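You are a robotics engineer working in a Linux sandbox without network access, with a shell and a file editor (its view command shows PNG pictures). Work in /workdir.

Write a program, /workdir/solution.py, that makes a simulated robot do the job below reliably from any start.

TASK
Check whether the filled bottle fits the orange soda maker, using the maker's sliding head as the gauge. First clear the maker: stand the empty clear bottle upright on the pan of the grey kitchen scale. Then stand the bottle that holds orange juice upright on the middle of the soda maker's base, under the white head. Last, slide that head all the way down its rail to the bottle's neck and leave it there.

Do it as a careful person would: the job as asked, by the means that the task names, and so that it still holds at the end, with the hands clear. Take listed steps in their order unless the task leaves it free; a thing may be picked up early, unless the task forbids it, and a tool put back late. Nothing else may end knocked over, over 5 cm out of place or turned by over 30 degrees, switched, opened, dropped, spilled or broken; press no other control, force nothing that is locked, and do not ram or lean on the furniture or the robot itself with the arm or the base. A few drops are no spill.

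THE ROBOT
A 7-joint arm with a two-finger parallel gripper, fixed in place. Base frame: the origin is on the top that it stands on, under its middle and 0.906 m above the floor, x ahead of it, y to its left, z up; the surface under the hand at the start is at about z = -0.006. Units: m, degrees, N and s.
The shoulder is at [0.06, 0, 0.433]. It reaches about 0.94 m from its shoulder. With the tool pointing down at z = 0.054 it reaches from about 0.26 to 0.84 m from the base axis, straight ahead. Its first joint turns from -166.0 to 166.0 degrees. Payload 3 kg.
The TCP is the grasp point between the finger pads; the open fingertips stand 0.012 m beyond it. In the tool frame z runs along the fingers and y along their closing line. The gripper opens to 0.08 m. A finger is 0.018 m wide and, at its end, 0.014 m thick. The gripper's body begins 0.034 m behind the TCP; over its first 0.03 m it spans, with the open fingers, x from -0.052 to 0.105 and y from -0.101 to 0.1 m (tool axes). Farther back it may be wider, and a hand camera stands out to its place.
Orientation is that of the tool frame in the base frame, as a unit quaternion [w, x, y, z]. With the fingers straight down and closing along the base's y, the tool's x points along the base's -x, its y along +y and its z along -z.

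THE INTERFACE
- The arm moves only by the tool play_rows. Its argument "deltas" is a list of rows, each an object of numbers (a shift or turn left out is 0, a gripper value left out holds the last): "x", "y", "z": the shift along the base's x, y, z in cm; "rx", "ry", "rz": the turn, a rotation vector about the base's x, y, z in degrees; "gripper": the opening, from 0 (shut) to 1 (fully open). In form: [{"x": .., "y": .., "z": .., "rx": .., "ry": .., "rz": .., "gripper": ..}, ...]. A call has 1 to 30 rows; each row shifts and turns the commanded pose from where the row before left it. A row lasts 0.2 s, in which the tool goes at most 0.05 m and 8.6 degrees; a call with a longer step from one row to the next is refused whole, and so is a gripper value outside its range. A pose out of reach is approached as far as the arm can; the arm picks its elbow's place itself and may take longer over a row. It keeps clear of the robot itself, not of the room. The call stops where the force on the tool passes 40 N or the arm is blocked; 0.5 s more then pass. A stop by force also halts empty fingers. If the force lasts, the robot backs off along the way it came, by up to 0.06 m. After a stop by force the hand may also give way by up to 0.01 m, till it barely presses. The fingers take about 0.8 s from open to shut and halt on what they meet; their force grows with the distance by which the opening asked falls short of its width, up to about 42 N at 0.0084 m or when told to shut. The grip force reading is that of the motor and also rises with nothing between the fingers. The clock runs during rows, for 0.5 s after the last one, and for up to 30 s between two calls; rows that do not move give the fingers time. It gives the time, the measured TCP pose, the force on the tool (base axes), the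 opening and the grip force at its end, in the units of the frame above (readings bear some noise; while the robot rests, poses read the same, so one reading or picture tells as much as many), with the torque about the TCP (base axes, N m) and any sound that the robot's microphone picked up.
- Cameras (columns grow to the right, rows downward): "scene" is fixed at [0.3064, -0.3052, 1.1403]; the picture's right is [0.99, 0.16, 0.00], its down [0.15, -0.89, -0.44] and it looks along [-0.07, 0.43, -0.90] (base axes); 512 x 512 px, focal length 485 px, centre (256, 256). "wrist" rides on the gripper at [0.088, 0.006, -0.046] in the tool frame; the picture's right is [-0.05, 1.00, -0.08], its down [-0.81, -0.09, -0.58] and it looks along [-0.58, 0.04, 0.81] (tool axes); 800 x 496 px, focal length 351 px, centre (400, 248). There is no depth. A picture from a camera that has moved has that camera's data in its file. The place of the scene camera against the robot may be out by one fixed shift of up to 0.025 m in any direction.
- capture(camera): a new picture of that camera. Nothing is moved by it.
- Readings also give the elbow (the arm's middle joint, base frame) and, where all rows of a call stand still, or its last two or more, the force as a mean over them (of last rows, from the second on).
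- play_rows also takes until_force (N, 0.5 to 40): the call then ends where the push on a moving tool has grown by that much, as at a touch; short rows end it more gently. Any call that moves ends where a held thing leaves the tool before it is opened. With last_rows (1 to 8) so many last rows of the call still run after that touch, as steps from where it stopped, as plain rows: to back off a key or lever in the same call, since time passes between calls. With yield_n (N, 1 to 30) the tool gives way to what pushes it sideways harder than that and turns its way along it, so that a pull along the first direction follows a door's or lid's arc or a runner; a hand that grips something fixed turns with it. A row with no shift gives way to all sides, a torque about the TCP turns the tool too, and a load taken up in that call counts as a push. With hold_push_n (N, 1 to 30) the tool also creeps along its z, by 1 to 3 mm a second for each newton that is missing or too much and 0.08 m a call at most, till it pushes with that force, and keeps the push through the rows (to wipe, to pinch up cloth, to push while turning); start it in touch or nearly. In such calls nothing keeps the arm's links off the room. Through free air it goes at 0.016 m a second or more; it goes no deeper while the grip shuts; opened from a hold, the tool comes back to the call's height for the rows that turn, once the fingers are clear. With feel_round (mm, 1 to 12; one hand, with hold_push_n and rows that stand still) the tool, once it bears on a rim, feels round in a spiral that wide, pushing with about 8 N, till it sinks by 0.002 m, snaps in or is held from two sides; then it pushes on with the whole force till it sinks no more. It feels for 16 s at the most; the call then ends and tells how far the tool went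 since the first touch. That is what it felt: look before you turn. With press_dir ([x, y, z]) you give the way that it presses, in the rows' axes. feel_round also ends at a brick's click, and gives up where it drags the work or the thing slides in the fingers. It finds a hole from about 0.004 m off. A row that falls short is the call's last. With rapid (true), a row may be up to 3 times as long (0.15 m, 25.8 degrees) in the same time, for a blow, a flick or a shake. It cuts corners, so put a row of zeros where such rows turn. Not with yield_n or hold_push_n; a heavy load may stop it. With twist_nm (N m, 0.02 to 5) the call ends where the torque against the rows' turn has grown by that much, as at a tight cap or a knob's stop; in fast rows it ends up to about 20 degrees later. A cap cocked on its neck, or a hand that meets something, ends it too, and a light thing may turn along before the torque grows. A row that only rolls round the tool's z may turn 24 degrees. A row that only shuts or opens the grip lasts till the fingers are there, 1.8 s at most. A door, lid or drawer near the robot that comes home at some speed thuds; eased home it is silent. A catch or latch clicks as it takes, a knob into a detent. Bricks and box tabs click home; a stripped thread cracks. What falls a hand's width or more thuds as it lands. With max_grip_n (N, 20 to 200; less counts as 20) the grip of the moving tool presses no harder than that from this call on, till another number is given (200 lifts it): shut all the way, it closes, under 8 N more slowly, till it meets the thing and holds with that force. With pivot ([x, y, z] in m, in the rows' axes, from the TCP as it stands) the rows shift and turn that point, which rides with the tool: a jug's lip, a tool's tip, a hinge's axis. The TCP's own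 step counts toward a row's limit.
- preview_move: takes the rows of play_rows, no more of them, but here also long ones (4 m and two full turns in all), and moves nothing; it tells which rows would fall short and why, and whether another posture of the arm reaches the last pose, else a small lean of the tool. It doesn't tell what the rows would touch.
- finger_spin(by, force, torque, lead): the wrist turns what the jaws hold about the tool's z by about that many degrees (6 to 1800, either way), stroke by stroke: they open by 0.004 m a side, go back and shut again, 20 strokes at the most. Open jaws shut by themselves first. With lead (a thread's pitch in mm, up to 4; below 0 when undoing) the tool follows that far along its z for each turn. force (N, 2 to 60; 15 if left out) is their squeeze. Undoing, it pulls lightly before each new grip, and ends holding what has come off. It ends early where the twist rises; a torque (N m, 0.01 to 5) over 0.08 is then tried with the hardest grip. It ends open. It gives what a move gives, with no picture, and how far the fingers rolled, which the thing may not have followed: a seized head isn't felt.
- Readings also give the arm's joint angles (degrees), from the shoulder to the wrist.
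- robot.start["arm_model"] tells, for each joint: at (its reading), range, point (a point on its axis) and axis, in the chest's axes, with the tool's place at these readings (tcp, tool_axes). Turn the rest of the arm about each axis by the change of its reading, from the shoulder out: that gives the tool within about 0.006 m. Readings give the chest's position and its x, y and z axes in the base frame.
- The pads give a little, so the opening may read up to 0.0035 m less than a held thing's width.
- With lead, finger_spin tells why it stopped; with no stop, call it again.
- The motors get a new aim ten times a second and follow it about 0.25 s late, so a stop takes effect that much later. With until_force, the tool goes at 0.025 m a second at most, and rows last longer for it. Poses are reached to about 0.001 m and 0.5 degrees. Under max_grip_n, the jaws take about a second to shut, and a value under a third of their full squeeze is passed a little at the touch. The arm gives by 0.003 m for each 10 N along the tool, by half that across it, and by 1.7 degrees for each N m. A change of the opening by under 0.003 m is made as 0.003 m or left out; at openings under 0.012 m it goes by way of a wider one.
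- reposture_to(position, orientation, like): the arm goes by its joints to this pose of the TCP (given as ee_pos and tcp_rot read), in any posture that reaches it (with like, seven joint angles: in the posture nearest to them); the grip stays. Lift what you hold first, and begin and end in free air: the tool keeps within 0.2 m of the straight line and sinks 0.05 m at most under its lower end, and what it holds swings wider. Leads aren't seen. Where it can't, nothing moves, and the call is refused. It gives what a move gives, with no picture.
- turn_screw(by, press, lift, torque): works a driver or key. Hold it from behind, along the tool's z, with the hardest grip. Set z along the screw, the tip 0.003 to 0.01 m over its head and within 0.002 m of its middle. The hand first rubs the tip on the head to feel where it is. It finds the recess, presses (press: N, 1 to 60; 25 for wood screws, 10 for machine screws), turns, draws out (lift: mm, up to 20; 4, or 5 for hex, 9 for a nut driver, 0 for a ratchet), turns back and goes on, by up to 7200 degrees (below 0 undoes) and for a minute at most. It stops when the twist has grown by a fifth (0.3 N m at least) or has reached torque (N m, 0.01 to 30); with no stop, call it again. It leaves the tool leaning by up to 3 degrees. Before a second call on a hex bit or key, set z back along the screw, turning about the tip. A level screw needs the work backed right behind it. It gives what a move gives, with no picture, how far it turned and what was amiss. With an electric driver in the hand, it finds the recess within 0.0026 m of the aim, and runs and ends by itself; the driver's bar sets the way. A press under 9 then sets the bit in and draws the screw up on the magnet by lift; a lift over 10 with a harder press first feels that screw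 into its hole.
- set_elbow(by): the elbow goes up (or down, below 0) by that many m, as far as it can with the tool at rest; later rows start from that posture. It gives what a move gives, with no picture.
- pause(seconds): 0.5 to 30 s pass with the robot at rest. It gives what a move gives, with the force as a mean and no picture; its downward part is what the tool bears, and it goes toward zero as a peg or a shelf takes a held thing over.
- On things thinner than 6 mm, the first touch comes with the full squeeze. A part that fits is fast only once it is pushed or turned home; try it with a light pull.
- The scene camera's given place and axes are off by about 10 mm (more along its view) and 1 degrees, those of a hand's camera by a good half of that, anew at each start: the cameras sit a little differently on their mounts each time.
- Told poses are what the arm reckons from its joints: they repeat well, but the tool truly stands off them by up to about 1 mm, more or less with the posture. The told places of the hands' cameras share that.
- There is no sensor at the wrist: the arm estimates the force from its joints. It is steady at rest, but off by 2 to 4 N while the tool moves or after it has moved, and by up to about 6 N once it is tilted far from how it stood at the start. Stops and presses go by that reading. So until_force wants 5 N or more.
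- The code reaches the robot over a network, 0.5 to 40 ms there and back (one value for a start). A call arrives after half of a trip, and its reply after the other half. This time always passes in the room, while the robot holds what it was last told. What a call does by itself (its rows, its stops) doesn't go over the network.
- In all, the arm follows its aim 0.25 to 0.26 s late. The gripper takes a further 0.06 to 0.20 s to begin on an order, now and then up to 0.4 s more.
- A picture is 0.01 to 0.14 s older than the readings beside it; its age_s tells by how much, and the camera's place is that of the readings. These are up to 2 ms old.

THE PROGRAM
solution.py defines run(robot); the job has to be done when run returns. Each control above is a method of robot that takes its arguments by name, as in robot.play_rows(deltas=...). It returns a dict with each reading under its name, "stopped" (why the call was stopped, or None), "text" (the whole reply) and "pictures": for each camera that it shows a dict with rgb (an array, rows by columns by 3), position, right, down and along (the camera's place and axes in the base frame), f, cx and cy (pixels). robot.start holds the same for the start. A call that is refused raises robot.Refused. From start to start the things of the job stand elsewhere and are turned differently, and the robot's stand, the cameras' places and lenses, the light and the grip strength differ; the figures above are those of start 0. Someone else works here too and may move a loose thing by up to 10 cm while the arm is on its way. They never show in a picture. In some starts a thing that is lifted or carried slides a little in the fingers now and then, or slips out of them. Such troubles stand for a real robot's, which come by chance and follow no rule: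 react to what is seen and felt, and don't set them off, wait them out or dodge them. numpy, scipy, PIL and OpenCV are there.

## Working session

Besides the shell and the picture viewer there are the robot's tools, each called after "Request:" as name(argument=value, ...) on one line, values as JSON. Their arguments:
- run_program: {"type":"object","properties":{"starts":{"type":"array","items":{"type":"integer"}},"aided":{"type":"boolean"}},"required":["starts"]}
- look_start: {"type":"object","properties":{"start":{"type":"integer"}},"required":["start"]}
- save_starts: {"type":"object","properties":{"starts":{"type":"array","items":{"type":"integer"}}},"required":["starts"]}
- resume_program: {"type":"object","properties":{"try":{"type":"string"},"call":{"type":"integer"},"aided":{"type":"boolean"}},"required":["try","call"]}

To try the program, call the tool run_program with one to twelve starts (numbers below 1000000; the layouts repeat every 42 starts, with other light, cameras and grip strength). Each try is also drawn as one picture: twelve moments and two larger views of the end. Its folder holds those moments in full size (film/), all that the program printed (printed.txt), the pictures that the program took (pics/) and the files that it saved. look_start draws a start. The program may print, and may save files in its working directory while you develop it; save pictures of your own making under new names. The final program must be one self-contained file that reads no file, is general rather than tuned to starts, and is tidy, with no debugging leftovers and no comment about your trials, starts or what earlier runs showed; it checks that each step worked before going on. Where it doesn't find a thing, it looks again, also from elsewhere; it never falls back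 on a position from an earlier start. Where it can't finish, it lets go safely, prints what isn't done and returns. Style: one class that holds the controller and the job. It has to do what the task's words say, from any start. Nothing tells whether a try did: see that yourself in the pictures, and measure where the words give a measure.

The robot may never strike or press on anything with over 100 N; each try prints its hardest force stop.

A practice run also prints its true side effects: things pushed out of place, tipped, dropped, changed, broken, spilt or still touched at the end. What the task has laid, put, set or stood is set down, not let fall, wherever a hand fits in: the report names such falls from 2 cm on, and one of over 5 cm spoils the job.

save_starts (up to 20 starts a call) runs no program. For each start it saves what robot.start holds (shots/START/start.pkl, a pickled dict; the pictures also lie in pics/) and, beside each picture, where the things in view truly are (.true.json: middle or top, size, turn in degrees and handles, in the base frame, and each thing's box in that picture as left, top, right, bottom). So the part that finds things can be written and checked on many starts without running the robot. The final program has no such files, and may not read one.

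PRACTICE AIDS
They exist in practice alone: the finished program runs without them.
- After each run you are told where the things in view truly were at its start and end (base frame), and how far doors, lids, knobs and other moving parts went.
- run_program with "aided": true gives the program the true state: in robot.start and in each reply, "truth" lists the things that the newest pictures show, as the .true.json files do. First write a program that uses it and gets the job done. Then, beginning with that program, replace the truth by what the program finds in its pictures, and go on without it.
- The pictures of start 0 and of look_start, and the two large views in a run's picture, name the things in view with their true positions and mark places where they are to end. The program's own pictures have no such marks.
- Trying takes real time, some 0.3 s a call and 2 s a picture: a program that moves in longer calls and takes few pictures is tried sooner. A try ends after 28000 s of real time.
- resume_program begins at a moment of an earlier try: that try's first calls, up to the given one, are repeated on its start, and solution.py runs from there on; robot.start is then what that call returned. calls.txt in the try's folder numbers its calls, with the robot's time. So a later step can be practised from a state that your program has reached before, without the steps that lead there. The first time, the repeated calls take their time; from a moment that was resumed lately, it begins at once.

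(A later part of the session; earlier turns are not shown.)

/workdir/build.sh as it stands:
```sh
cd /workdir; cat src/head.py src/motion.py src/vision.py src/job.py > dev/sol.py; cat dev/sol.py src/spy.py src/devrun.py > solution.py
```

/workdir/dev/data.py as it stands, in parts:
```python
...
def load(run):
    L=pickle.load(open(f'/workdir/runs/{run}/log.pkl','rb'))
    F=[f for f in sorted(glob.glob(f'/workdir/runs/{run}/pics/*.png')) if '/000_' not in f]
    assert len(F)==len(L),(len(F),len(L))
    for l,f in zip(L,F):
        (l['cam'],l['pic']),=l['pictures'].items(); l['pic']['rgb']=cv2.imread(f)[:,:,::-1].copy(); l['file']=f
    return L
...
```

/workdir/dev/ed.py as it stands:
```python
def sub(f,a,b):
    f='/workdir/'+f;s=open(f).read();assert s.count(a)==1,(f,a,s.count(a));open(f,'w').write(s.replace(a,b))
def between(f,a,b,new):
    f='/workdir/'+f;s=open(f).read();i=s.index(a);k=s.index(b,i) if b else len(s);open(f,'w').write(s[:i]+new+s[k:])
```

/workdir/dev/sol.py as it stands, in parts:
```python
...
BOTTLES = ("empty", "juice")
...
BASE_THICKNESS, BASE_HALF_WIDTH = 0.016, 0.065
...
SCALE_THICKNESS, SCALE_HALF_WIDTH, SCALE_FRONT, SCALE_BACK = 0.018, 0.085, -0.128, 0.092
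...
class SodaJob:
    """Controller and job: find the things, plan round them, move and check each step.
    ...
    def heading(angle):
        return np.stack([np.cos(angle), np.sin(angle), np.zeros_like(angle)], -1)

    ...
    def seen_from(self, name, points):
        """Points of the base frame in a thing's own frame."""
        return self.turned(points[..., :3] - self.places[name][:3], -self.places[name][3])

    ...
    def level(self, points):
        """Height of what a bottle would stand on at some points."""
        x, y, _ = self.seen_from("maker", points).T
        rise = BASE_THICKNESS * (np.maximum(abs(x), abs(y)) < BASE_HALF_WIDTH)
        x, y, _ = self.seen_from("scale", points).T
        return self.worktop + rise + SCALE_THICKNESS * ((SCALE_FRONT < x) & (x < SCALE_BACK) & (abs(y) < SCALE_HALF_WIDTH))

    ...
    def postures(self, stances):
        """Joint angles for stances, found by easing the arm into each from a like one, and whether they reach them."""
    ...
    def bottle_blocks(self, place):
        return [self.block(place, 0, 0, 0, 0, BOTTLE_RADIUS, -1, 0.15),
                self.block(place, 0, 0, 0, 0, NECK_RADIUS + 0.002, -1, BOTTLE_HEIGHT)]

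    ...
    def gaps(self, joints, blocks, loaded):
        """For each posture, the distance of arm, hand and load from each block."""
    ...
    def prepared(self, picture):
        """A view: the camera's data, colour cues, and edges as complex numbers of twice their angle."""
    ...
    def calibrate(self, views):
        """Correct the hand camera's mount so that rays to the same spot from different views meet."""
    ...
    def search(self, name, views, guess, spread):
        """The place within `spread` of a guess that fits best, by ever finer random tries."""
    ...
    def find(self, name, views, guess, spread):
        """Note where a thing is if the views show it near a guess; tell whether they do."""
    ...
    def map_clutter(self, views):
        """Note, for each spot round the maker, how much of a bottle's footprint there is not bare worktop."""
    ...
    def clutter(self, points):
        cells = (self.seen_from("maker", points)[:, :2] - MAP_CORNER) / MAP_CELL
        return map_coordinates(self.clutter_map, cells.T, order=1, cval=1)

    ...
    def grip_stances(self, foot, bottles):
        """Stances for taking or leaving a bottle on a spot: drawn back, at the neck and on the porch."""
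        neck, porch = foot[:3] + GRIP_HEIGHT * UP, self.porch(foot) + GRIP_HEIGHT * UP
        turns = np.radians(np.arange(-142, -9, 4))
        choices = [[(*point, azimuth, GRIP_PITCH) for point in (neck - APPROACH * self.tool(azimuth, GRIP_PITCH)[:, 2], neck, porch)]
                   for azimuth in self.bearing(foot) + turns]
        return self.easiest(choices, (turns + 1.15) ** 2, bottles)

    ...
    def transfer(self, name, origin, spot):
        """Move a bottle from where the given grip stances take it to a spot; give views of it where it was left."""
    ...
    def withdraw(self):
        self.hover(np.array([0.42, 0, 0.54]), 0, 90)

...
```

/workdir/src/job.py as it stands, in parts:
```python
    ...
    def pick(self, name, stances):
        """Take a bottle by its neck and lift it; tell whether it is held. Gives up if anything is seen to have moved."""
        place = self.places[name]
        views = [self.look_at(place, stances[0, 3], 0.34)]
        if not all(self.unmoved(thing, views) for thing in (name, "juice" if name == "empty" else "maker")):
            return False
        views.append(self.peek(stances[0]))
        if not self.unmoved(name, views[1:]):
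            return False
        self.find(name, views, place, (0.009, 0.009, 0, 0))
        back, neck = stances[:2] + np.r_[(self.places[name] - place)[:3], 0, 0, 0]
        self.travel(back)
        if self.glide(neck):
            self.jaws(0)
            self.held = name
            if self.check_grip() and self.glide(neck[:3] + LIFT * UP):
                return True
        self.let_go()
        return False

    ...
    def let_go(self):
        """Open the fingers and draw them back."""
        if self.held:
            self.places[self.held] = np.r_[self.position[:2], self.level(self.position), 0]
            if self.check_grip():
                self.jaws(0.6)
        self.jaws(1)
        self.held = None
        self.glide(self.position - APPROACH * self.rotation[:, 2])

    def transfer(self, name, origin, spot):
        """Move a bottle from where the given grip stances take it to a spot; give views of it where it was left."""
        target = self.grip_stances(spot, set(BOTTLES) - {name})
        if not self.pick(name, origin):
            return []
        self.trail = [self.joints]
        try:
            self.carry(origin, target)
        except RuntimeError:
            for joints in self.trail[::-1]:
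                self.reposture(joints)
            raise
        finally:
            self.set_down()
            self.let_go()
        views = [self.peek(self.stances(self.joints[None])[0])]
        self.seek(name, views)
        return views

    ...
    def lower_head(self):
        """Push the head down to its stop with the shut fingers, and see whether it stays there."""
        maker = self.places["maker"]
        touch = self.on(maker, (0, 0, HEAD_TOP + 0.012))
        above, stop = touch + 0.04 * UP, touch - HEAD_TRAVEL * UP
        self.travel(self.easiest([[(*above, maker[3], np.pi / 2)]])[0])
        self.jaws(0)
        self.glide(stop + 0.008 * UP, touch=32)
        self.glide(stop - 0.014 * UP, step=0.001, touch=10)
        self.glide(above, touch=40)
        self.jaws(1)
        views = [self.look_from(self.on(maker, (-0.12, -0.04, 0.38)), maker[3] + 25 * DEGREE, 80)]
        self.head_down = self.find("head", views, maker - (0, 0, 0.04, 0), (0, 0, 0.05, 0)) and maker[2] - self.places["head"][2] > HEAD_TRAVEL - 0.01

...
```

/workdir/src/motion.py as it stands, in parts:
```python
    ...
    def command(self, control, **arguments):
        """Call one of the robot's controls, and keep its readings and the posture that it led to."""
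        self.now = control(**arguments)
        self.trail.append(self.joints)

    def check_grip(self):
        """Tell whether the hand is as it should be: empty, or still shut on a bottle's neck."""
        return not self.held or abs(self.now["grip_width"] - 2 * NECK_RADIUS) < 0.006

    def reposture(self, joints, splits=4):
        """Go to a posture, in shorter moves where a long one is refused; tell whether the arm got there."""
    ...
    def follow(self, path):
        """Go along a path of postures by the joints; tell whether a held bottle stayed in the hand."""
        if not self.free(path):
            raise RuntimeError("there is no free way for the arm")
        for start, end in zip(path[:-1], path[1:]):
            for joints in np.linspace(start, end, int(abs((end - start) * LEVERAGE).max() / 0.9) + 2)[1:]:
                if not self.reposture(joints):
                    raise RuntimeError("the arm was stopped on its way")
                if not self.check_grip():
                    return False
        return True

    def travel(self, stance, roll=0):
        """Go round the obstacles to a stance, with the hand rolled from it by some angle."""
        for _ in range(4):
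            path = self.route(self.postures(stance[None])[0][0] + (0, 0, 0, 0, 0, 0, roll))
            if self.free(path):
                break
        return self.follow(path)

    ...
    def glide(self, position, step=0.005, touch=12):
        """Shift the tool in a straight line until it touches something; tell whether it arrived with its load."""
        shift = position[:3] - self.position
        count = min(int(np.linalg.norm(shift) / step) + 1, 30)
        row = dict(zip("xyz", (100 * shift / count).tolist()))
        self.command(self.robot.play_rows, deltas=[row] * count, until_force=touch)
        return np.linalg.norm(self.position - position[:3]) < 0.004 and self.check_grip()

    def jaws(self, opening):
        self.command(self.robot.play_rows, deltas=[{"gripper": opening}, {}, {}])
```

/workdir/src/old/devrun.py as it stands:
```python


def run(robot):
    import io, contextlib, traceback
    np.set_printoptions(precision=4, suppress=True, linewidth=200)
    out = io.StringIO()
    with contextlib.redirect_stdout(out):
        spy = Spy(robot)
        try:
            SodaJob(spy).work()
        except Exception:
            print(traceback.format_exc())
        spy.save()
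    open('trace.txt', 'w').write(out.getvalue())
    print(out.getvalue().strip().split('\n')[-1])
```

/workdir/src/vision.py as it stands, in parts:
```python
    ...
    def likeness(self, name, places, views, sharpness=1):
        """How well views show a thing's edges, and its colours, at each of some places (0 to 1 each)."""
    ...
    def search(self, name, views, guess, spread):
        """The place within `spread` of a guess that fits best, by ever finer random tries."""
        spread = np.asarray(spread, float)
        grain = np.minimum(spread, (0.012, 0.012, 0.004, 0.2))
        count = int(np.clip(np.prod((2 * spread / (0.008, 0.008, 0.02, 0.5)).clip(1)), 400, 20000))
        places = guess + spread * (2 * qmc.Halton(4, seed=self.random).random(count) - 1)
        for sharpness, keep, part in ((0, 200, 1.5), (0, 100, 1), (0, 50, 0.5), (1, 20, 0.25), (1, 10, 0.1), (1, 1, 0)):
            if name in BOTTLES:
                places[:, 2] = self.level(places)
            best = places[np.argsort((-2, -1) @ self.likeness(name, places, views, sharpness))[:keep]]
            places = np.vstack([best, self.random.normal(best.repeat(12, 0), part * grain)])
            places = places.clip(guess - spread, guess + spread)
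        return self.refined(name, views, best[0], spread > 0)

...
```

View /workdir/runs/015_start28/film.png

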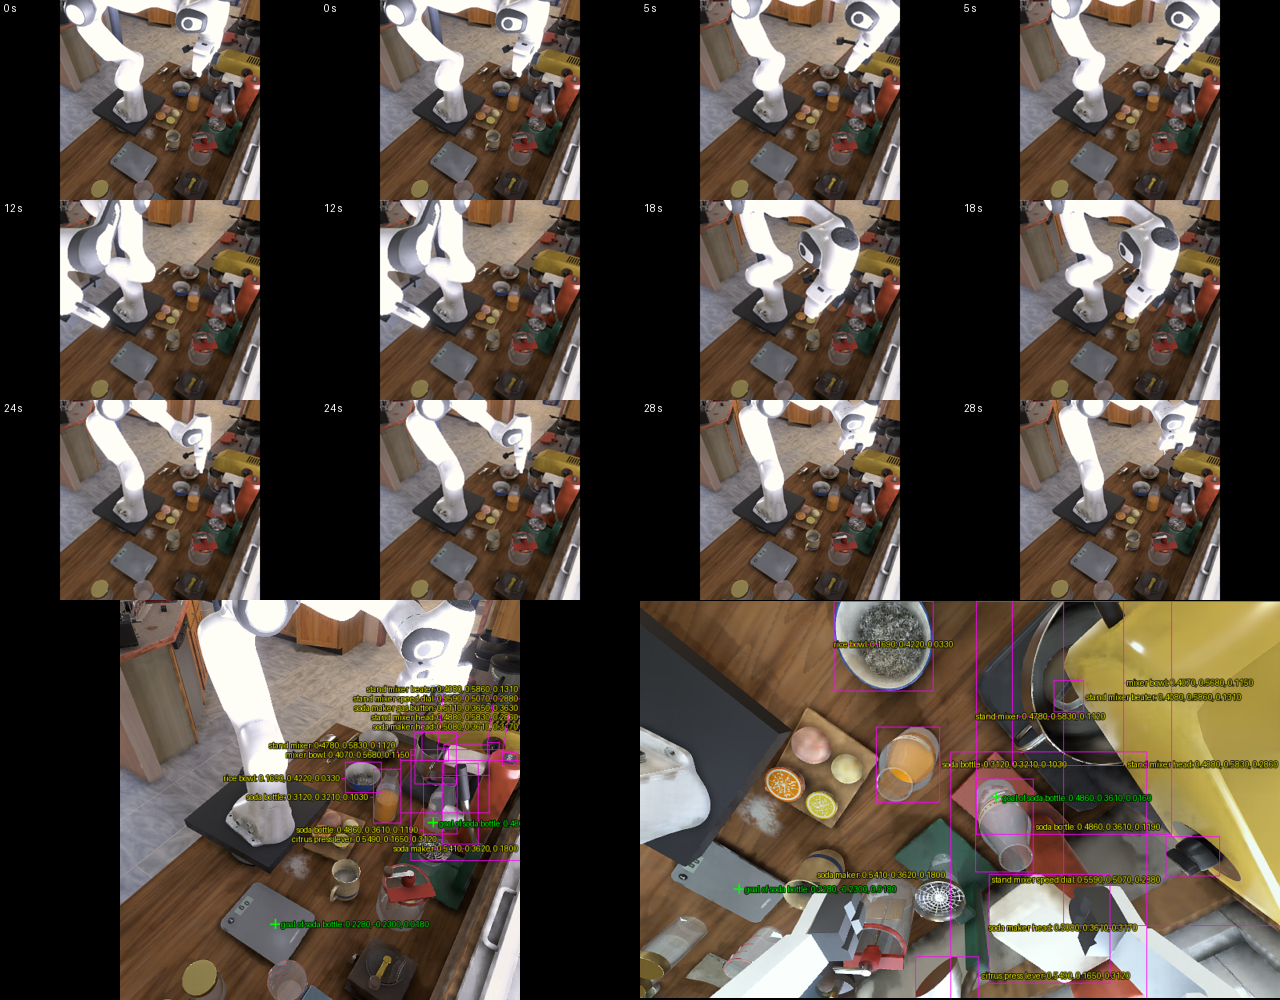

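```bash
cd /workdir/dev; cat > r28.py <<'E'
from sol import *
import pickle, json, glob, time, resource
from PIL import Image
np.set_printoptions(precision=3,suppress=True)
class F:
    start=pickle.load(open('/workdir/shots/28/start.pkl','rb'))
j=SodaJob(F)
V=[]
def T(s,t=[time.time()]): print(s, round(time.time()-t[0],1), resource.getrusage(0).ru_maxrss//1024,'MB',flush=True); t[0]=time.time()
for f in sorted(glob.glob('/workdir/runs/015_start28/pics/*_wrist.png'))[1:]:
    p=json.load(open(f[:-3]+'json')); p['rgb']=np.array(Image.open(f).convert('RGB')); V.append(j.prepared(p))
T('prep')
j.calibrate(V[:4]);T('cal')
print(j.find("maker", V[:4], np.array([0.35, 0, BASE_THICKNESS - 0.005, 0]), (0.55, 0.85, 0, np.pi)),j.places);T('m')
j.calibrate(V);T('cal')
print(j.find("maker", V, j.places["maker"], (0.02, 0.02, 0.016, 0.1)),j.places);T('m')
maker=j.places['maker']
print(j.find("scale", V, np.array([0.3, 0, j.worktop + SCALE_THICKNESS, maker[3]]), (0.45, 0.6, 0, np.pi / 2)));T('s')
print(j.find("empty", V, maker, (0.03, 0.03, 0, 0)));T('e')
print(j.find("juice", V, maker, (0.5, 0.5, 0, 0)));T('j')
j.map_clutter(V);T('c'); print(j.places)
s=j.grip_stances(j.places['empty'],());T('g')
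E
timeout 500 python r28.py; cat /workdir/runs/015_start28/solution.py | diff - /workdir/solution.py
```

```text
prep 0.8 336 MB
cal 0.7 404 MB
True {'maker': array([0.486, 0.362, 0.011, 0.015])}
m 1.3 657 MB
cal 1.4 657 MB
True {'maker': array([0.486, 0.36 , 0.016, 0.026])}
m 0.5 657 MB
True
s 1.8 721 MB
True
e 0.4 721 MB
True
j 1.4 721 MB
c 0.0 721 MB
{'maker': array([0.486, 0.36 , 0.016, 0.026]), 'scale': array([ 0.229, -0.229,  0.018,  0.003]), 'empty': array([0.486, 0.361, 0.016, 0.026]), 'juice': array([ 0.312,  0.321, -0.   ,  0.026])}
g 0.0 721 MB
```

```bash
cd /workdir; grep -n -i "left the tool" -B12 -A40 runs/015_start26/trace.txt | cut -c1-330 | head -90
```

```text
141-   pause 0 162.2 [0.3149, 0.2384, 0.2184] F [0.2, -1.3, -2.1] g 0.0796 0.1 [67, 14, 4, 151, -69, 76, -14] 
142-   capture 15 wrist load_maker/pick/peek
143-   SEARCH juice 1 0.012 [ 0.3834  0.1875 -0.0076  0.    ] [0.75 0.87] err [ 3.4 -0.5 -1.6]
144-   SEARCH juice 2 0.009 [ 0.3821  0.1874 -0.0076  0.    ] [0.68 0.71] err [ 2.1 -0.6 -1.6]
145-   repost 0 165.4 [0.314, 0.2377, 0.2187] F [0.6, 0.1, -0.4] g 0.0796 0.0 [65, 14, 6, 151, -69, 76, -104] 
146-   repost 0 168.2 [0.314, 0.2374, 0.2178] F [0.1, 0.3, 0.2] g 0.0796 0.2 [67, 14, 4, 151, -69, 76, -194] 
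147-   play_r 18 172.3 [0.382, 0.1861, 0.1871] F [-0.2, 1.0, -0.4] g 0.0796 0.0 [62, 19, -6, 152, -83, 69, -190] 
148-   play_r 3 173.8 [0.3821, 0.1864, 0.1872] F [-0.1, 0.9, -0.4] g 0.0439 39.3 [62, 19, -6, 152, -83, 69, -190] 
149-      TRUTH bottle [0.379 0.188 0.097] tilt 0
150-   play_r 3 174.9 [0.382, 0.187, 0.1991] F [-0.1, -1.1, -0.4] g 0.0436 38.1 [62, 17, -6, 152, -83, 70, -192] 
151-   repost 0 175.8 [0.3829, 0.1887, 0.2243] F [-0.9, -1.2, -1.8] g 0.0439 0.1 [56, 12, 1, 154, -82, 72, -195] 
152-      TRUTH bottle [0.379 0.19  0.097] tilt 0
153:   repost 0 176.5 [0.3836, 0.1878, 0.2239] F [0.0, -0.3, -0.2] g 0.0 31.4 [56, 12, 1, 154, -83, 72, -195] stopped: the held thing left the tool; the commanded pose is now the measured one
154-   repost 0 177.2 [0.3832, 0.1888, 0.224] F [0.1, -0.8, -0.2] g 0.0 31.3 [56, 12, 1, 154, -82, 72, -195] 
155-   repost 0 177.9 [0.3834, 0.1888, 0.2248] F [-0.2, -1.5, -0.5] g 0.0 30.9 [56, 12, 1, 154, -82, 72, -195] 
156-   repost 0 179.0 [0.3818, 0.1886, 0.2062] F [-0.8, 1.3, 2.2] g 0.0 31.1 [57, 15, 0, 153, -83, 71, -192] stopped: the force on the tool passed its limit at 40 N (the readings are from after the stop); the commanded pose is now the measured one
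157-   play_r 3 185.8 [0.3852, 0.19, 0.2132] F [1.3, 1.8, 3.6] g 0.0148 0.5 [57, 14, 0, 153, -83, 72, -192] stopped in row 3: the force on the tool passed its limit at 59 N (the readings are from after the stop); the commanded pose is now the measured one
158-      TRUTH bottle [0.378 0.186 0.098] tilt 2
159-   play_r 19 190.1 [0.3158, 0.2396, 0.2442] F [1.5, -1.3, -0.9] g 0.0144 0.0 [63, 10, 8, 152, -68, 78, -197] 
160-Trouble: the arm was stopped on its way.
161-   STANCES rel [-0.151 -0.129 -0.016] psi -34.0 swing 0.0 strain [0. 0. 0.]
162-   STANCES rel [0. 0. 0.] psi 1.0 swing -15.0 strain [0.1 5.9 0. ]
163-   repost 0 194.0 [0.2679, 0.205, 0.2629] F [-1.2, -1.1, -1.5] g 0.0144 0.1 [45, -9, 12, 156, -23, 64, -68] 
164-   repost 0 197.7 [0.3003, 0.2473, 0.3324] F [0.8, -0.2, -1.9] g 0.0144 0.0 [27, -27, 16, 160, 22, 50, 62] 
165-   pause 0 198.8 [0.3001, 0.2473, 0.3323] F [0.8, -0.1, -1.8] g 0.0144 0.1 [27, -27, 16, 160, 22, 50, 62] 
166-   capture 16 wrist load_maker/pick/look_at
167-   SEARCH juice 1 0.012 [ 0.3805  0.1879 -0.0076  0.    ] [0.7  0.57] err [-0.5 -0.1 -1.6]
168-   SEARCH maker 1 0.012 [ 0.5347  0.3131  0.0084 -0.0276] [0.81 0.83] err [-2.3  0.1 -1.6]
169-   repost 0 201.9 [0.3134, 0.2382, 0.2185] F [0.7, -0.8, -1.1] g 0.0144 0.1 [67, 14, 4, 151, -69, 76, -14] 
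170-   pause 0 203.0 [0.3134, 0.238, 0.2186] F [0.7, -0.7, -1.1] g 0.0144 0.0 [67, 14, 4, 151, -69, 76, -14] 
171-   capture 17 wrist load_maker/pick/peek
172-   SEARCH juice 1 0.012 [ 0.3846  0.188  -0.0076  0.    ] [0.71 0.9 ] err [ 3.6 -0.  -1.6]
173-   SEARCH juice 2 0.009 [ 0.3833  0.1875 -0.0076  0.    ] [0.63 0.71] err [ 2.3 -0.5 -1.6]
174-   repost 0 206.1 [0.3144, 0.2379, 0.218] F [-0.5, 0.9, -0.1] g 0.0144 0.1 [66, 14, 6, 151, -70, 76, -104] 
175-   repost 0 208.9 [0.3145, 0.2369, 0.2177] F [0.3, -0.3, -0.9] g 0.0144 0.0 [69, 14, 3, 151, -69, 75, -195] 
176-   play_r 18 213.0 [0.3829, 0.1882, 0.1884] F [-0.1, 0.9, 0.5] g 0.0144 0.0 [61, 19, -4, 151, -84, 69, -190] 
177-      TRUTH bottle [0.397 0.175 0.101] tilt 11
178-   play_r 3 214.5 [0.3828, 0.1885, 0.1877] F [-0.5, 0.5, 1.0] g 0.0 28.1 [61, 19, -4, 151, -84, 69, -190] 
179-      TRUTH bottle [0.399 0.179 0.102] tilt 11
180-   play_r 3 216.4 [0.3832, 0.1882, 0.1877] F [-0.7, -0.2, 0.3] g 0.0799 0.0 [61, 19, -4, 151, -84, 69, -190] 
181-   play_r 18 220.5 [0.315, 0.2392, 0.2178] F [1.2, -0.7, -0.7] g 0.0799 0.0 [67, 14, 4, 151, -69, 76, -195] 
182-   STANCES rel [-0.15  -0.129 -0.016] psi -34.0 swing 0.0 strain [0. 0. 0.]
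183-   STANCES rel [0. 0. 0.] psi 1.0 swing -15.0 strain [0.1 5.9 0. ]
184-   repost 0 224.4 [0.2685, 0.2081, 0.2526] F [-0.3, -0.3, -1.1] g 0.0799 0.1 [47, -6, 10, 156, -24, 63, -66] 
185-   repost 0 228.1 [0.302, 0.2469, 0.3321] F [-0.1, 0.8, -1.3] g 0.0799 0.0 [26, -27, 16, 160, 23, 50, 62] 
186-   pause 0 229.2 [0.3018, 0.2469, 0.332] F [-0.3, 1.1, -1.1] g 0.0799 0.1 [27, -27, 16, 160, 23, 50, 62] 
187-   capture 18 wrist load_maker/pick/look_at
188-   SEARCH juice 1 0.012 [ 0.3786  0.1896 -0.0076  0.    ] [0.72 0.6 ] err [-0.4 -0.4 -1.6]
189-   SEARCH maker 1 0.012 [ 0.535   0.3133  0.0084 -0.0228] [0.75 0.69] err [-2.   0.3 -1.6]
190-   repost 0 232.2 [0.3139, 0.2382, 0.2182] F [0.0, -1.4, -0.1] g 0.0799 0.0 [68, 14, 3, 151, -69, 75, -14] 
191-   pause 0 233.3 [0.3142, 0.2379, 0.2183] F [-0.3, -1.4, -0.1] g 0.0799 0.0 [68, 14, 3, 151, -69, 75, -14] 
192-   capture 19 wrist load_maker/pick/peek
193-   SEARCH juice 1 0.012 [ 0.382   0.1897 -0.0076  0.    ] [0.72 0.87] err [ 3.  -0.3 -1.6]
```

Request:
run_program(starts=[28], aided=true)

```text
start 28: the program ran to its end; ended at 239 s after 134 calls; force stops 0; side effects: none; picture: runs/016_start28/film.png
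truly, at the start (base frame, m): soda bottle middle [0.486, 0.361, 0.119], turned -88.0 degrees; kitchen scale pan top [0.228, -0.23, 0.018], turned -90.0 degrees; soda bottle middle [0.312, 0.321, 0.103], turned -119.0 degrees; soda maker base top [0.486, 0.361, 0.016], turned -88.0 degrees; soda maker head middle [0.508, 0.361, 0.317], slid to 0.0004 (shut 0.0, open 0.075); citrus press lever middle [0.549, 0.165, 0.312], turned to 59.9 degrees (shut -8.0, open 70.0); churn crank middle [0.474, -0.028, 0.205], turned to -0.0 degrees (shut 0.0, open 360.0); soda maker gas button middle [0.611, 0.365, 0.363], slid to -0.0 (shut 0.0, open 0.003); kitchen window sash middle [0.735, -0.073, 0.484], slid to -0.0 (shut 0.0, open 0.305)
truly, at the end (base frame, m): soda bottle middle [0.231, -0.225, 0.121], turned 130.0 degrees; soda bottle middle [0.483, 0.362, 0.119], turned -102.0 degrees; soda maker head middle [0.508, 0.361, 0.242], slid to 0.075 (shut 0.0, open 0.075); citrus press lever middle [0.549, 0.165, 0.312], turned to 59.9 degrees (shut -8.0, open 70.0); kitchen window sash middle [0.735, -0.073, 0.484], slid to -0.0 (shut 0.0, open 0.305); churn crank middle [0.474, -0.028, 0.205], turned to -0.0 degrees (shut 0.0, open 360.0); soda maker gas button middle [0.611, 0.365, 0.363], slid to -0.0 (shut 0.0, open 0.003)
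truly, parts that move: soda maker head slides from 0 (shut) to 75 (open) mm: 0.4 at the start, 0.4 to 75 on the way, 75 at the end; citrus press lever turns from -8 (shut) to 70 (open) degrees: 59.9 at the start, 59.9 to 59.9 on the way, 59.9 at the end; churn crank turns from 0 (shut) to 360 (open) degrees: -0 at the start, -0 to -0 on the way, -0 at the end; soda maker gas button slides from 0 (shut) to 3 (open) mm: -0 at the start, -0 to -0 on the way, -0 at the end; kitchen window sash slides from 0 (shut) to 305 (open) mm: -0 at the start, -0 to -0 on the way, -0 at the end; stand mixer head turns from 0 (shut) to 50 (open) degrees: -0 at the start, -0 to -0 on the way, -0 at the end; stand mixer speed dial turns from 0 (shut) to 120 (open) degrees: 0 at the start, 0 to 0 on the way, 0 at the end; pepper mill crank turns from 0 (shut) to 360 (open) degrees: -0 at the start, -0 to -0 on the way, -0 at the end
 Done: the juice bottle fits the soda maker.
```

```bash
cd /workdir/dev; cat > /tmp/e.py <<'E'
import sys; sys.path.insert(0,'/workdir/dev')
from ed import *
sub('src/motion.py','''                if not self.reposture(joints):
                    raise RuntimeError("the arm was stopped on its way")
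                if not self.check_grip():
                    return False
''','''                arrived = self.reposture(joints)
                if not self.check_grip():
                    return False
                if not arrived:
                    raise RuntimeError("the arm was stopped on its way")
''')
sub('src/motion.py','''        self.command(self.robot.play_rows, deltas=[{"gripper": opening}, {}, {}])
''','''        self.command(self.robot.play_rows, deltas=[{"gripper": opening}, {}, {}])

    def open_jaws(self):
        for _ in range(4):
            if self.now["grip_width"] > 0.075:
                return
            self.jaws(1)
        raise RuntimeError("the fingers do not open")
''')
sub('src/job.py','''        self.travel(back)
        if self.glide(neck):''','''        self.travel(back)
        self.open_jaws()
        if self.glide(neck):''')
sub('src/job.py','''        self.jaws(1)
        self.held = None
''','''        self.held = None
        self.open_jaws()
''')
sub('src/job.py','''        self.glide(above, touch=40)
        self.jaws(1)
''','''        self.glide(above, touch=40)
        self.open_jaws()
''')
sub('src/job.py','''                self.reposture(joints)
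            raise''','''                if self.check_grip():
                    self.reposture(joints)
            raise''')
sub('src/vision.py','''            best = places[np.argsort((-2, -1) @ self.likeness(name, places, views, sharpness))[:keep]]
''','''            fits = np.hstack([self.likeness(name, batch, views, sharpness) for batch in np.array_split(places, len(places) // 1000 + 1)])
            best = places[np.argsort((-2, -1) @ fits)[:keep]]
''')
E
python /tmp/e.py; sh ../build.sh; python r28.py | grep MB; python - <<'E'
import json
for t in json.load(open([f for f in __import__('glob').glob('/workdir/shots/0/pics/*scene.true.json')+__import__('glob').glob('/workdir/shots/0/*scene.true.json')][0])):
    print(t if any(w in t['name'] for w in ('scale','soda')) else t['name'])
E
grep -n "gripper\|left the tool\|TRUTH" -A0 ../runs/014_start29/trace.txt | cut -c1-200 | head -50
```

```text
prep 0.8 336 MB
cal 0.7 403 MB
m 1.1 403 MB
cal 1.5 406 MB
m 0.5 406 MB
s 1.7 406 MB
e 0.4 406 MB
j 1.4 406 MB
c 0.0 406 MB
g 0.0 406 MB
1:      TRUTH bottle [0.436 0.444 0.115] tilt 0
2:      TRUTH bottle [0.285 0.454 0.099] tilt 0
--
50:      TRUTH bottle [0.285 0.454 0.109] tilt 0
--
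53:      TRUTH bottle [0.296 0.418 0.109] tilt 0
--
55:      TRUTH bottle [0.305 0.382 0.109] tilt 0
--
57:      TRUTH bottle [0.314 0.346 0.106] tilt 0
--
59:      TRUTH bottle [0.323 0.31  0.106] tilt 0
--
61:      TRUTH bottle [0.333 0.274 0.106] tilt 0
--
64:      TRUTH bottle [0.332 0.275 0.099] tilt 0
--
91:      TRUTH bottle [0.436 0.444 0.124] tilt 0
--
93:      TRUTH bottle [0.318 0.415 0.115] tilt 0
--
95:      TRUTH bottle [0.32  0.415 0.115] tilt 0
--
97:      TRUTH bottle [0.319 0.416 0.157] tilt 0
--
99:      TRUTH bottle [0.319 0.417 0.197] tilt 1
--
101:      TRUTH bottle [0.316 0.428 0.24 ] tilt 7
--
103:      TRUTH bottle [0.31  0.379 0.23 ] tilt 6
--
105:      TRUTH bottle [0.241 0.351 0.255] tilt 6
--
107:      TRUTH bottle [0.159 0.209 0.252] tilt 0
--
109:      TRUTH bottle [0.266 0.104 0.243] tilt 0
--
111:      TRUTH bottle [ 0.311 -0.14   0.239] tilt 3
--
114:      TRUTH bottle [ 0.305 -0.138  0.198] tilt 0
--
116:      TRUTH bottle [ 0.306 -0.138  0.157] tilt 0
--
118:      TRUTH bottle [ 0.306 -0.138  0.117] tilt 0
--
153:      TRUTH bottle [0.33  0.276 0.109] tilt 0
--
155:      TRUTH bottle [0.331 0.276 0.125] tilt 0
--
157:      TRUTH bottle [0.326 0.322 0.125] tilt 0Traceback (most recent call last):
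  File "<stdin>", line 3, in <module>
  File "<stdin>", line 3, in <genexpr>
TypeError: string indices must be integers, not 'str'
```

```bash
cd /workdir; sed -n '86,122p;150,175p' runs/014_start29/trace.txt | cut -c1-220; python - <<'E'
import json,glob
d=json.load(open(glob.glob('/workdir/shots/0/**/*scene.true.json',recursive=True)[0]))
print(d.keys())
for k,v in d.items():
    if isinstance(v,list):
        for t in v:
            if isinstance(t,dict): print(t if any(w in t['name'] for w in ('scale','soda bottle')) else t['name'],end='; ')
E
```

```text
   repost 0 97.5 [0.213, 0.4086, 0.2603] F [5.1, -2.2, -1.5] g 0.0796 0.0 [91, 7, -1, 151, -92, 65, -121] 
   repost 0 100.0 [0.355, 0.4207, 0.2385] F [5.2, -2.3, -2.3] g 0.0796 0.0 [83, 16, -16, 144, -119, 55, -198] 
   play_r 18 104.1 [0.4359, 0.4446, 0.2084] F [4.0, -1.5, -0.6] g 0.0796 0.1 [77, 27, -18, 131, -126, 49, -194] 
   play_r 3 105.9 [0.436, 0.4445, 0.2084] F [4.1, -1.5, -0.5] g 0.0437 27.1 [77, 27, -18, 131, -126, 49, -194] 
   play_r 2 106.8 [0.436, 0.4445, 0.2179] F [5.3, -1.1, -3.1] g 0.0437 27.2 [77, 26, -18, 131, -126, 49, -195] 
      TRUTH bottle [0.436 0.444 0.124] tilt 0
   play_r 25 112.3 [0.3159, 0.4144, 0.2181] F [5.2, -1.3, -1.4] g 0.0433 26.0 [85, 17, -11, 146, -115, 59, -195] 
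      TRUTH bottle [0.318 0.415 0.115] tilt 0
   repost 0 113.1 [0.3172, 0.4143, 0.2178] F [4.6, -1.6, -1.2] g 0.0433 26.1 [85, 17, -11, 146, -115, 59, -195] 
      TRUTH bottle [0.32  0.415 0.115] tilt 0
   repost 0 114.0 [0.3167, 0.4146, 0.2598] F [5.6, -2.2, -2.7] g 0.0433 25.6 [84, 10, -12, 148, -113, 58, -201] 
      TRUTH bottle [0.319 0.416 0.157] tilt 0
   repost 0 115.0 [0.3166, 0.4149, 0.3003] F [4.6, -2.3, -2.0] g 0.0433 26.5 [84, 2, -11, 150, -111, 57, -207] 
      TRUTH bottle [0.319 0.417 0.197] tilt 1
   repost 0 115.9 [0.3171, 0.4148, 0.3429] F [5.3, -1.5, -2.8] g 0.0433 26.4 [83, -5, -11, 151, -108, 55, -207] 
      TRUTH bottle [0.316 0.428 0.24 ] tilt 7
   repost 0 117.5 [0.3076, 0.3672, 0.3321] F [5.1, -1.5, -3.0] g 0.0433 26.0 [84, -6, -8, 155, -96, 64, -207] 
      TRUTH bottle [0.31  0.379 0.23 ] tilt 6
   repost 0 119.1 [0.2341, 0.3422, 0.3578] F [3.7, -0.9, -2.8] g 0.0433 26.6 [89, -2, 0, 144, -58, 89, -207] 
      TRUTH bottle [0.241 0.351 0.255] tilt 6
   repost 0 120.8 [0.1576, 0.2108, 0.3555] F [-1.2, 1.3, -2.1] g 0.0433 26.0 [84, -3, -1, 144, -19, 107, -193] 
      TRUTH bottle [0.159 0.209 0.252] tilt 0
   repost 0 122.6 [0.2664, 0.1066, 0.3457] F [-3.3, 2.3, -1.5] g 0.0433 25.6 [50, -4, 0, 148, -24, 104, -195] 
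      TRUTH bottle [0.266 0.104 0.243] tilt 0
   repost 0 124.3 [0.3058, -0.1363, 0.3416] F [-3.1, 2.1, -2.3] g 0.0433 26.6 [9, -19, 0, 166, -58, 86, -207] 
      TRUTH bottle [ 0.311 -0.14   0.239] tilt 3
   repost 0 125.0 [0.3059, -0.1361, 0.3416] F [-3.1, 2.0, -2.3] g 0.0433 26.5 [9, -19, 0, 166, -58, 86, -207] 
   repost 0 126.0 [0.3052, -0.1356, 0.3008] F [-3.2, 3.0, -1.4] g 0.0433 26.6 [9, -11, -1, 165, -60, 82, -203] 
      TRUTH bottle [ 0.305 -0.138  0.198] tilt 0
   repost 0 127.0 [0.3063, -0.1358, 0.2606] F [-3.4, 2.4, -1.1] g 0.0433 26.1 [8, -1, -2, 164, -62, 78, -197] 
      TRUTH bottle [ 0.306 -0.138  0.157] tilt 0
   repost 0 128.0 [0.3057, -0.1358, 0.2202] F [-3.2, 2.3, 1.9] g 0.0433 26.8 [8, 8, -2, 161, -64, 74, -190] 
      TRUTH bottle [ 0.306 -0.138  0.117] tilt 0
   play_r 1 128.7 [0.3058, -0.1358, 0.2202] F [-3.4, 2.4, -0.3] g 0.0433 26.3 [8, 8, -2, 161, -64, 74, -190] 
   play_r 21 129.7 [0.3061, -0.1359, 0.2201] F [-2.7, 2.9, 1.0] g 0.0433 26.4 [8, 8, -2, 161, -64, 74, -190] stopped in row 2: the force on the tool changed by as much as was asked; the commanded pose now lies on the row
   play_r 3 131.3 [0.3061, -0.1359, 0.2201] F [-3.0, 2.9, 0.3] g 0.0483 0.0 [8, 8, -2, 161, -64, 74, -190] 
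   play_r 3 132.8 [0.3061, -0.1359, 0.2201] F [-2.9, 2.9, 0.4] g 0.08 0.0 [8, 8, -2, 161, -64, 74, -190] 
   play_r 19 172.3 [0.3332, 0.2746, 0.1924] F [3.0, -1.0, -1.7] g 0.08 0.1 [75, 18, -5, 152, -89, 68, -191] 
   play_r 3 173.8 [0.3332, 0.2747, 0.1923] F [3.1, -1.2, -0.7] g 0.0437 27.2 [75, 18, -5, 152, -89, 68, -191] 
   play_r 2 174.8 [0.3311, 0.2754, 0.2026] F [2.6, -0.7, -7.7] g 0.0437 27.1 [75, 16, -4, 153, -88, 68, -192] 
      TRUTH bottle [0.33  0.276 0.109] tilt 0
   repost 0 175.7 [0.3321, 0.2756, 0.2181] F [3.3, -0.3, -6.5] g 0.0437 26.7 [69, 13, 1, 154, -88, 70, -194] 
      TRUTH bottle [0.331 0.276 0.125] tilt 0
   repost 0 176.6 [0.3267, 0.3215, 0.2182] F [5.0, -2.0, -6.4] g 0.0437 26.9 [75, 14, -3, 152, -96, 67, -195] 
      TRUTH bottle [0.326 0.322 0.125] tilt 0
   repost 0 178.0 [0.3223, 0.3686, 0.218] F [5.0, -2.4, -1.5] g 0.0 21.2 [82, 16, -8, 149, -105, 63, -195] stopped: the held thing left the tool; the commanded pose is now the measured one
      TRUTH bottle [0.324 0.355 0.099] tilt 0
   play_r 3 179.9 [0.3222, 0.3687, 0.218] F [5.0, -2.4, -1.6] g 0.0796 0.2 [82, 16, -8, 149, -105, 63, -195] 
   play_r 19 184.3 [0.2385, 0.361, 0.2487] F [5.8, -1.1, -3.1] g 0.0796 0.1 [88, 7, 0, 155, -91, 69, -199] 
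   repost 0 187.1 [0.2387, 0.3608, 0.2492] F [4.6, -0.9, -1.4] g 0.0796 0.1 [85, 7, 2, 155, -91, 69, -109] 
   repost 0 190.0 [0.2384, 0.3603, 0.2496] F [5.0, -1.6, -1.3] g 0.0796 0.1 [82, 7, 5, 155, -91, 69, -19] 
   pause 0 191.1 [0.2382, 0.3606, 0.2493] F [4.5, -1.3, -1.7] g 0.0796 0.1 [82, 7, 5, 155, -91, 69, -19] 
   capture 16 wrist load_maker/peek
   SEARCH juice 1 0.012 [ 0.3242  0.3553 -0.003   0.    ] [0.78 0.75] err [0.2 0.3 1. ]
   repost 0 194.2 [0.3759, 0.264, 0.4736] F [0.2, 0.2, -0.2] g 0.0796 0.2 [39, -27, 0, 140, 2, 65, -40] 
   pause 0 195.3 [0.3757, 0.2642, 0.4734] F [0.3, 0.0, -0.3] g 0.0796 0.1 [39, -27, 0, 140, 2, 65, -40] 
   capture 17 wrist load_maker/look_at_maker
   repost 0 198.0 [0.2893, 0.3663, 0.3729] F [0.8, -1.4, -0.5] g 0.0796 0.0 [57, -19, 2, 151, -7, 40, 36] 
   pause 0 199.1 [0.2893, 0.3668, 0.3729] F [1.2, -0.7, -1.0] g 0.0796 0.1 [57, -19, 2, 151, -7, 40, 36] 
   capture 18 wrist load_maker/look_at_maker
   repost 0 201.1 [0.2898, 0.4496, 0.433] F [0.3, 0.2, 0.1] g 0.0796 0.0 [53, -7, 6, 127, 12, 61, 85] 
   pause 0 202.2 [0.2898, 0.4495, 0.4331] F [0.3, 0.1, 0.3] g 0.0796 0.1 [53, -7, 6, 127, 12, 61, 85] 
   capture 19 wrist load_maker/look_at_maker
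dict_keys(['time_s', 'things'])
{'name': 'soda bottle', 'centre': [0.485, 0.374, 0.113], 'size': [0.08, 0.077, 0.206], 'yaw': -98.0, 'tilt': 0, 'foot_top_z': [0.01, 0.216], 'box': [346, 165, 389, 231]}; {'name': 'kitchen scale pan', 'top': [0.248, -0.188, 0.012], 'size': [0.146, 0.14], 'yaw': -91.0}; {'name': 'soda bottle', 'centre': [0.298, 0.346, 0.097], 'size': [0.08, 0.077, 0.206], 'yaw': -87.0, 'tilt': 0, 'foot_top_z': [-0.006, 0.2], 'box': [274, 168, 309, 233]}; soda maker base; soda maker head; 
```

```bash
cd /workdir; for d in runs/01[3-6]_*; do [ -f $d/trace.txt ] && python - $d <<'E'
import sys,re
d=sys.argv[1]; out=[]; tag=''
hi=set()
for l in open(d+'/trace.txt'):
    if 'capture' in l: tag=l.split()[-1].split('/')[0]
    m=re.search(r'TRUTH bottle \[(.*)\]',l)
    if m and float(m.group(1).split()[2])>0.2: hi.add(tag)
print(d.split('start')[1],sorted(hi),end=' | ')
E
done
```

```text
11 ['clear_maker'] | 2 ['clear_maker'] | 20 ['clear_maker'] | 25 ['clear_maker'] | 3 ['clear_maker'] | 4 ['clear_maker'] | 7 ['clear_maker'] | 8 ['clear_maker'] | 10 ['clear_maker'] | 13 ['clear_maker'] | 14 ['clear_maker'] | 15 ['clear_maker'] | 16 ['clear_maker'] | 17 ['clear_maker'] | 18 ['clear_maker'] | 29 ['clear_maker'] | 6 ['clear_maker'] | 9 ['clear_maker'] | 1010 ['clear_maker'] | 1021 ['clear_maker'] | 113 ['clear_maker'] | 19 ['clear_maker'] | 21 ['clear_maker'] | 22 ['clear_maker'] | 23 ['clear_maker'] | 24 ['clear_maker'] | 26 ['clear_maker'] | 27 ['clear_maker'] | 71 ['clear_maker'] | 28 ['clear_maker'] | 
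```

```bash
cd /workdir; cat > src/fakemove.py <<'E'


class Dev(Dev):
    """Practice: the arm itself displaces a bottle, then forgets that it did."""
    def survey(self):
        super().survey()
        rng = np.random.default_rng(int(abs(self.robot.start['pictures']['wrist']['f']) * 1000))
        name = 'juice' if rng.random() < 0.7 else 'empty'
        old = dict(self.places)
        a = rng.uniform(0, 2 * np.pi, 3000); r = rng.uniform(0.04, 0.1, 3000) if name == 'juice' else rng.uniform(0.02, 0.115, 3000)
        spots = old[name][:3] + r[:, None] * self.heading(a); spots[:, 2] = self.level(spots)
        rel = self.seen_from('maker', spots)
        other = old['empty' if name == 'juice' else 'juice']
        ok = ((self.clutter(spots) < 0.15) & (abs(rel[:, :2]).max(1) > 0.107) | (abs(rel[:, :2]).max(1) < 0.03)) & (np.linalg.norm(spots - other[:3], axis=1) > 0.09)
        if not ok.any():
            print('Trouble: FAKE none', name); return
        spot = spots[ok][0]
        if name == 'empty':
            st = self.grip_stances(old['empty'], ())
            if self.gaps(self.postures(st)[0], self.bottle_blocks(old['juice']), True).min() < 0.012:
                print('Trouble: FAKE blocked'); return
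        print('Trouble: FAKE', name, self.seen_from('maker', old[name]), '->', self.seen_from('maker', spot))
        self.transfer(name, self.grip_stances(old[name], set(BOTTLES) - {name}), spot)
        self.withdraw()
        self.places = old
E
cat dev/sol.py src/spy.py src/devrun.py src/fakemove.py > solution.py
```

```text
(no output)
```

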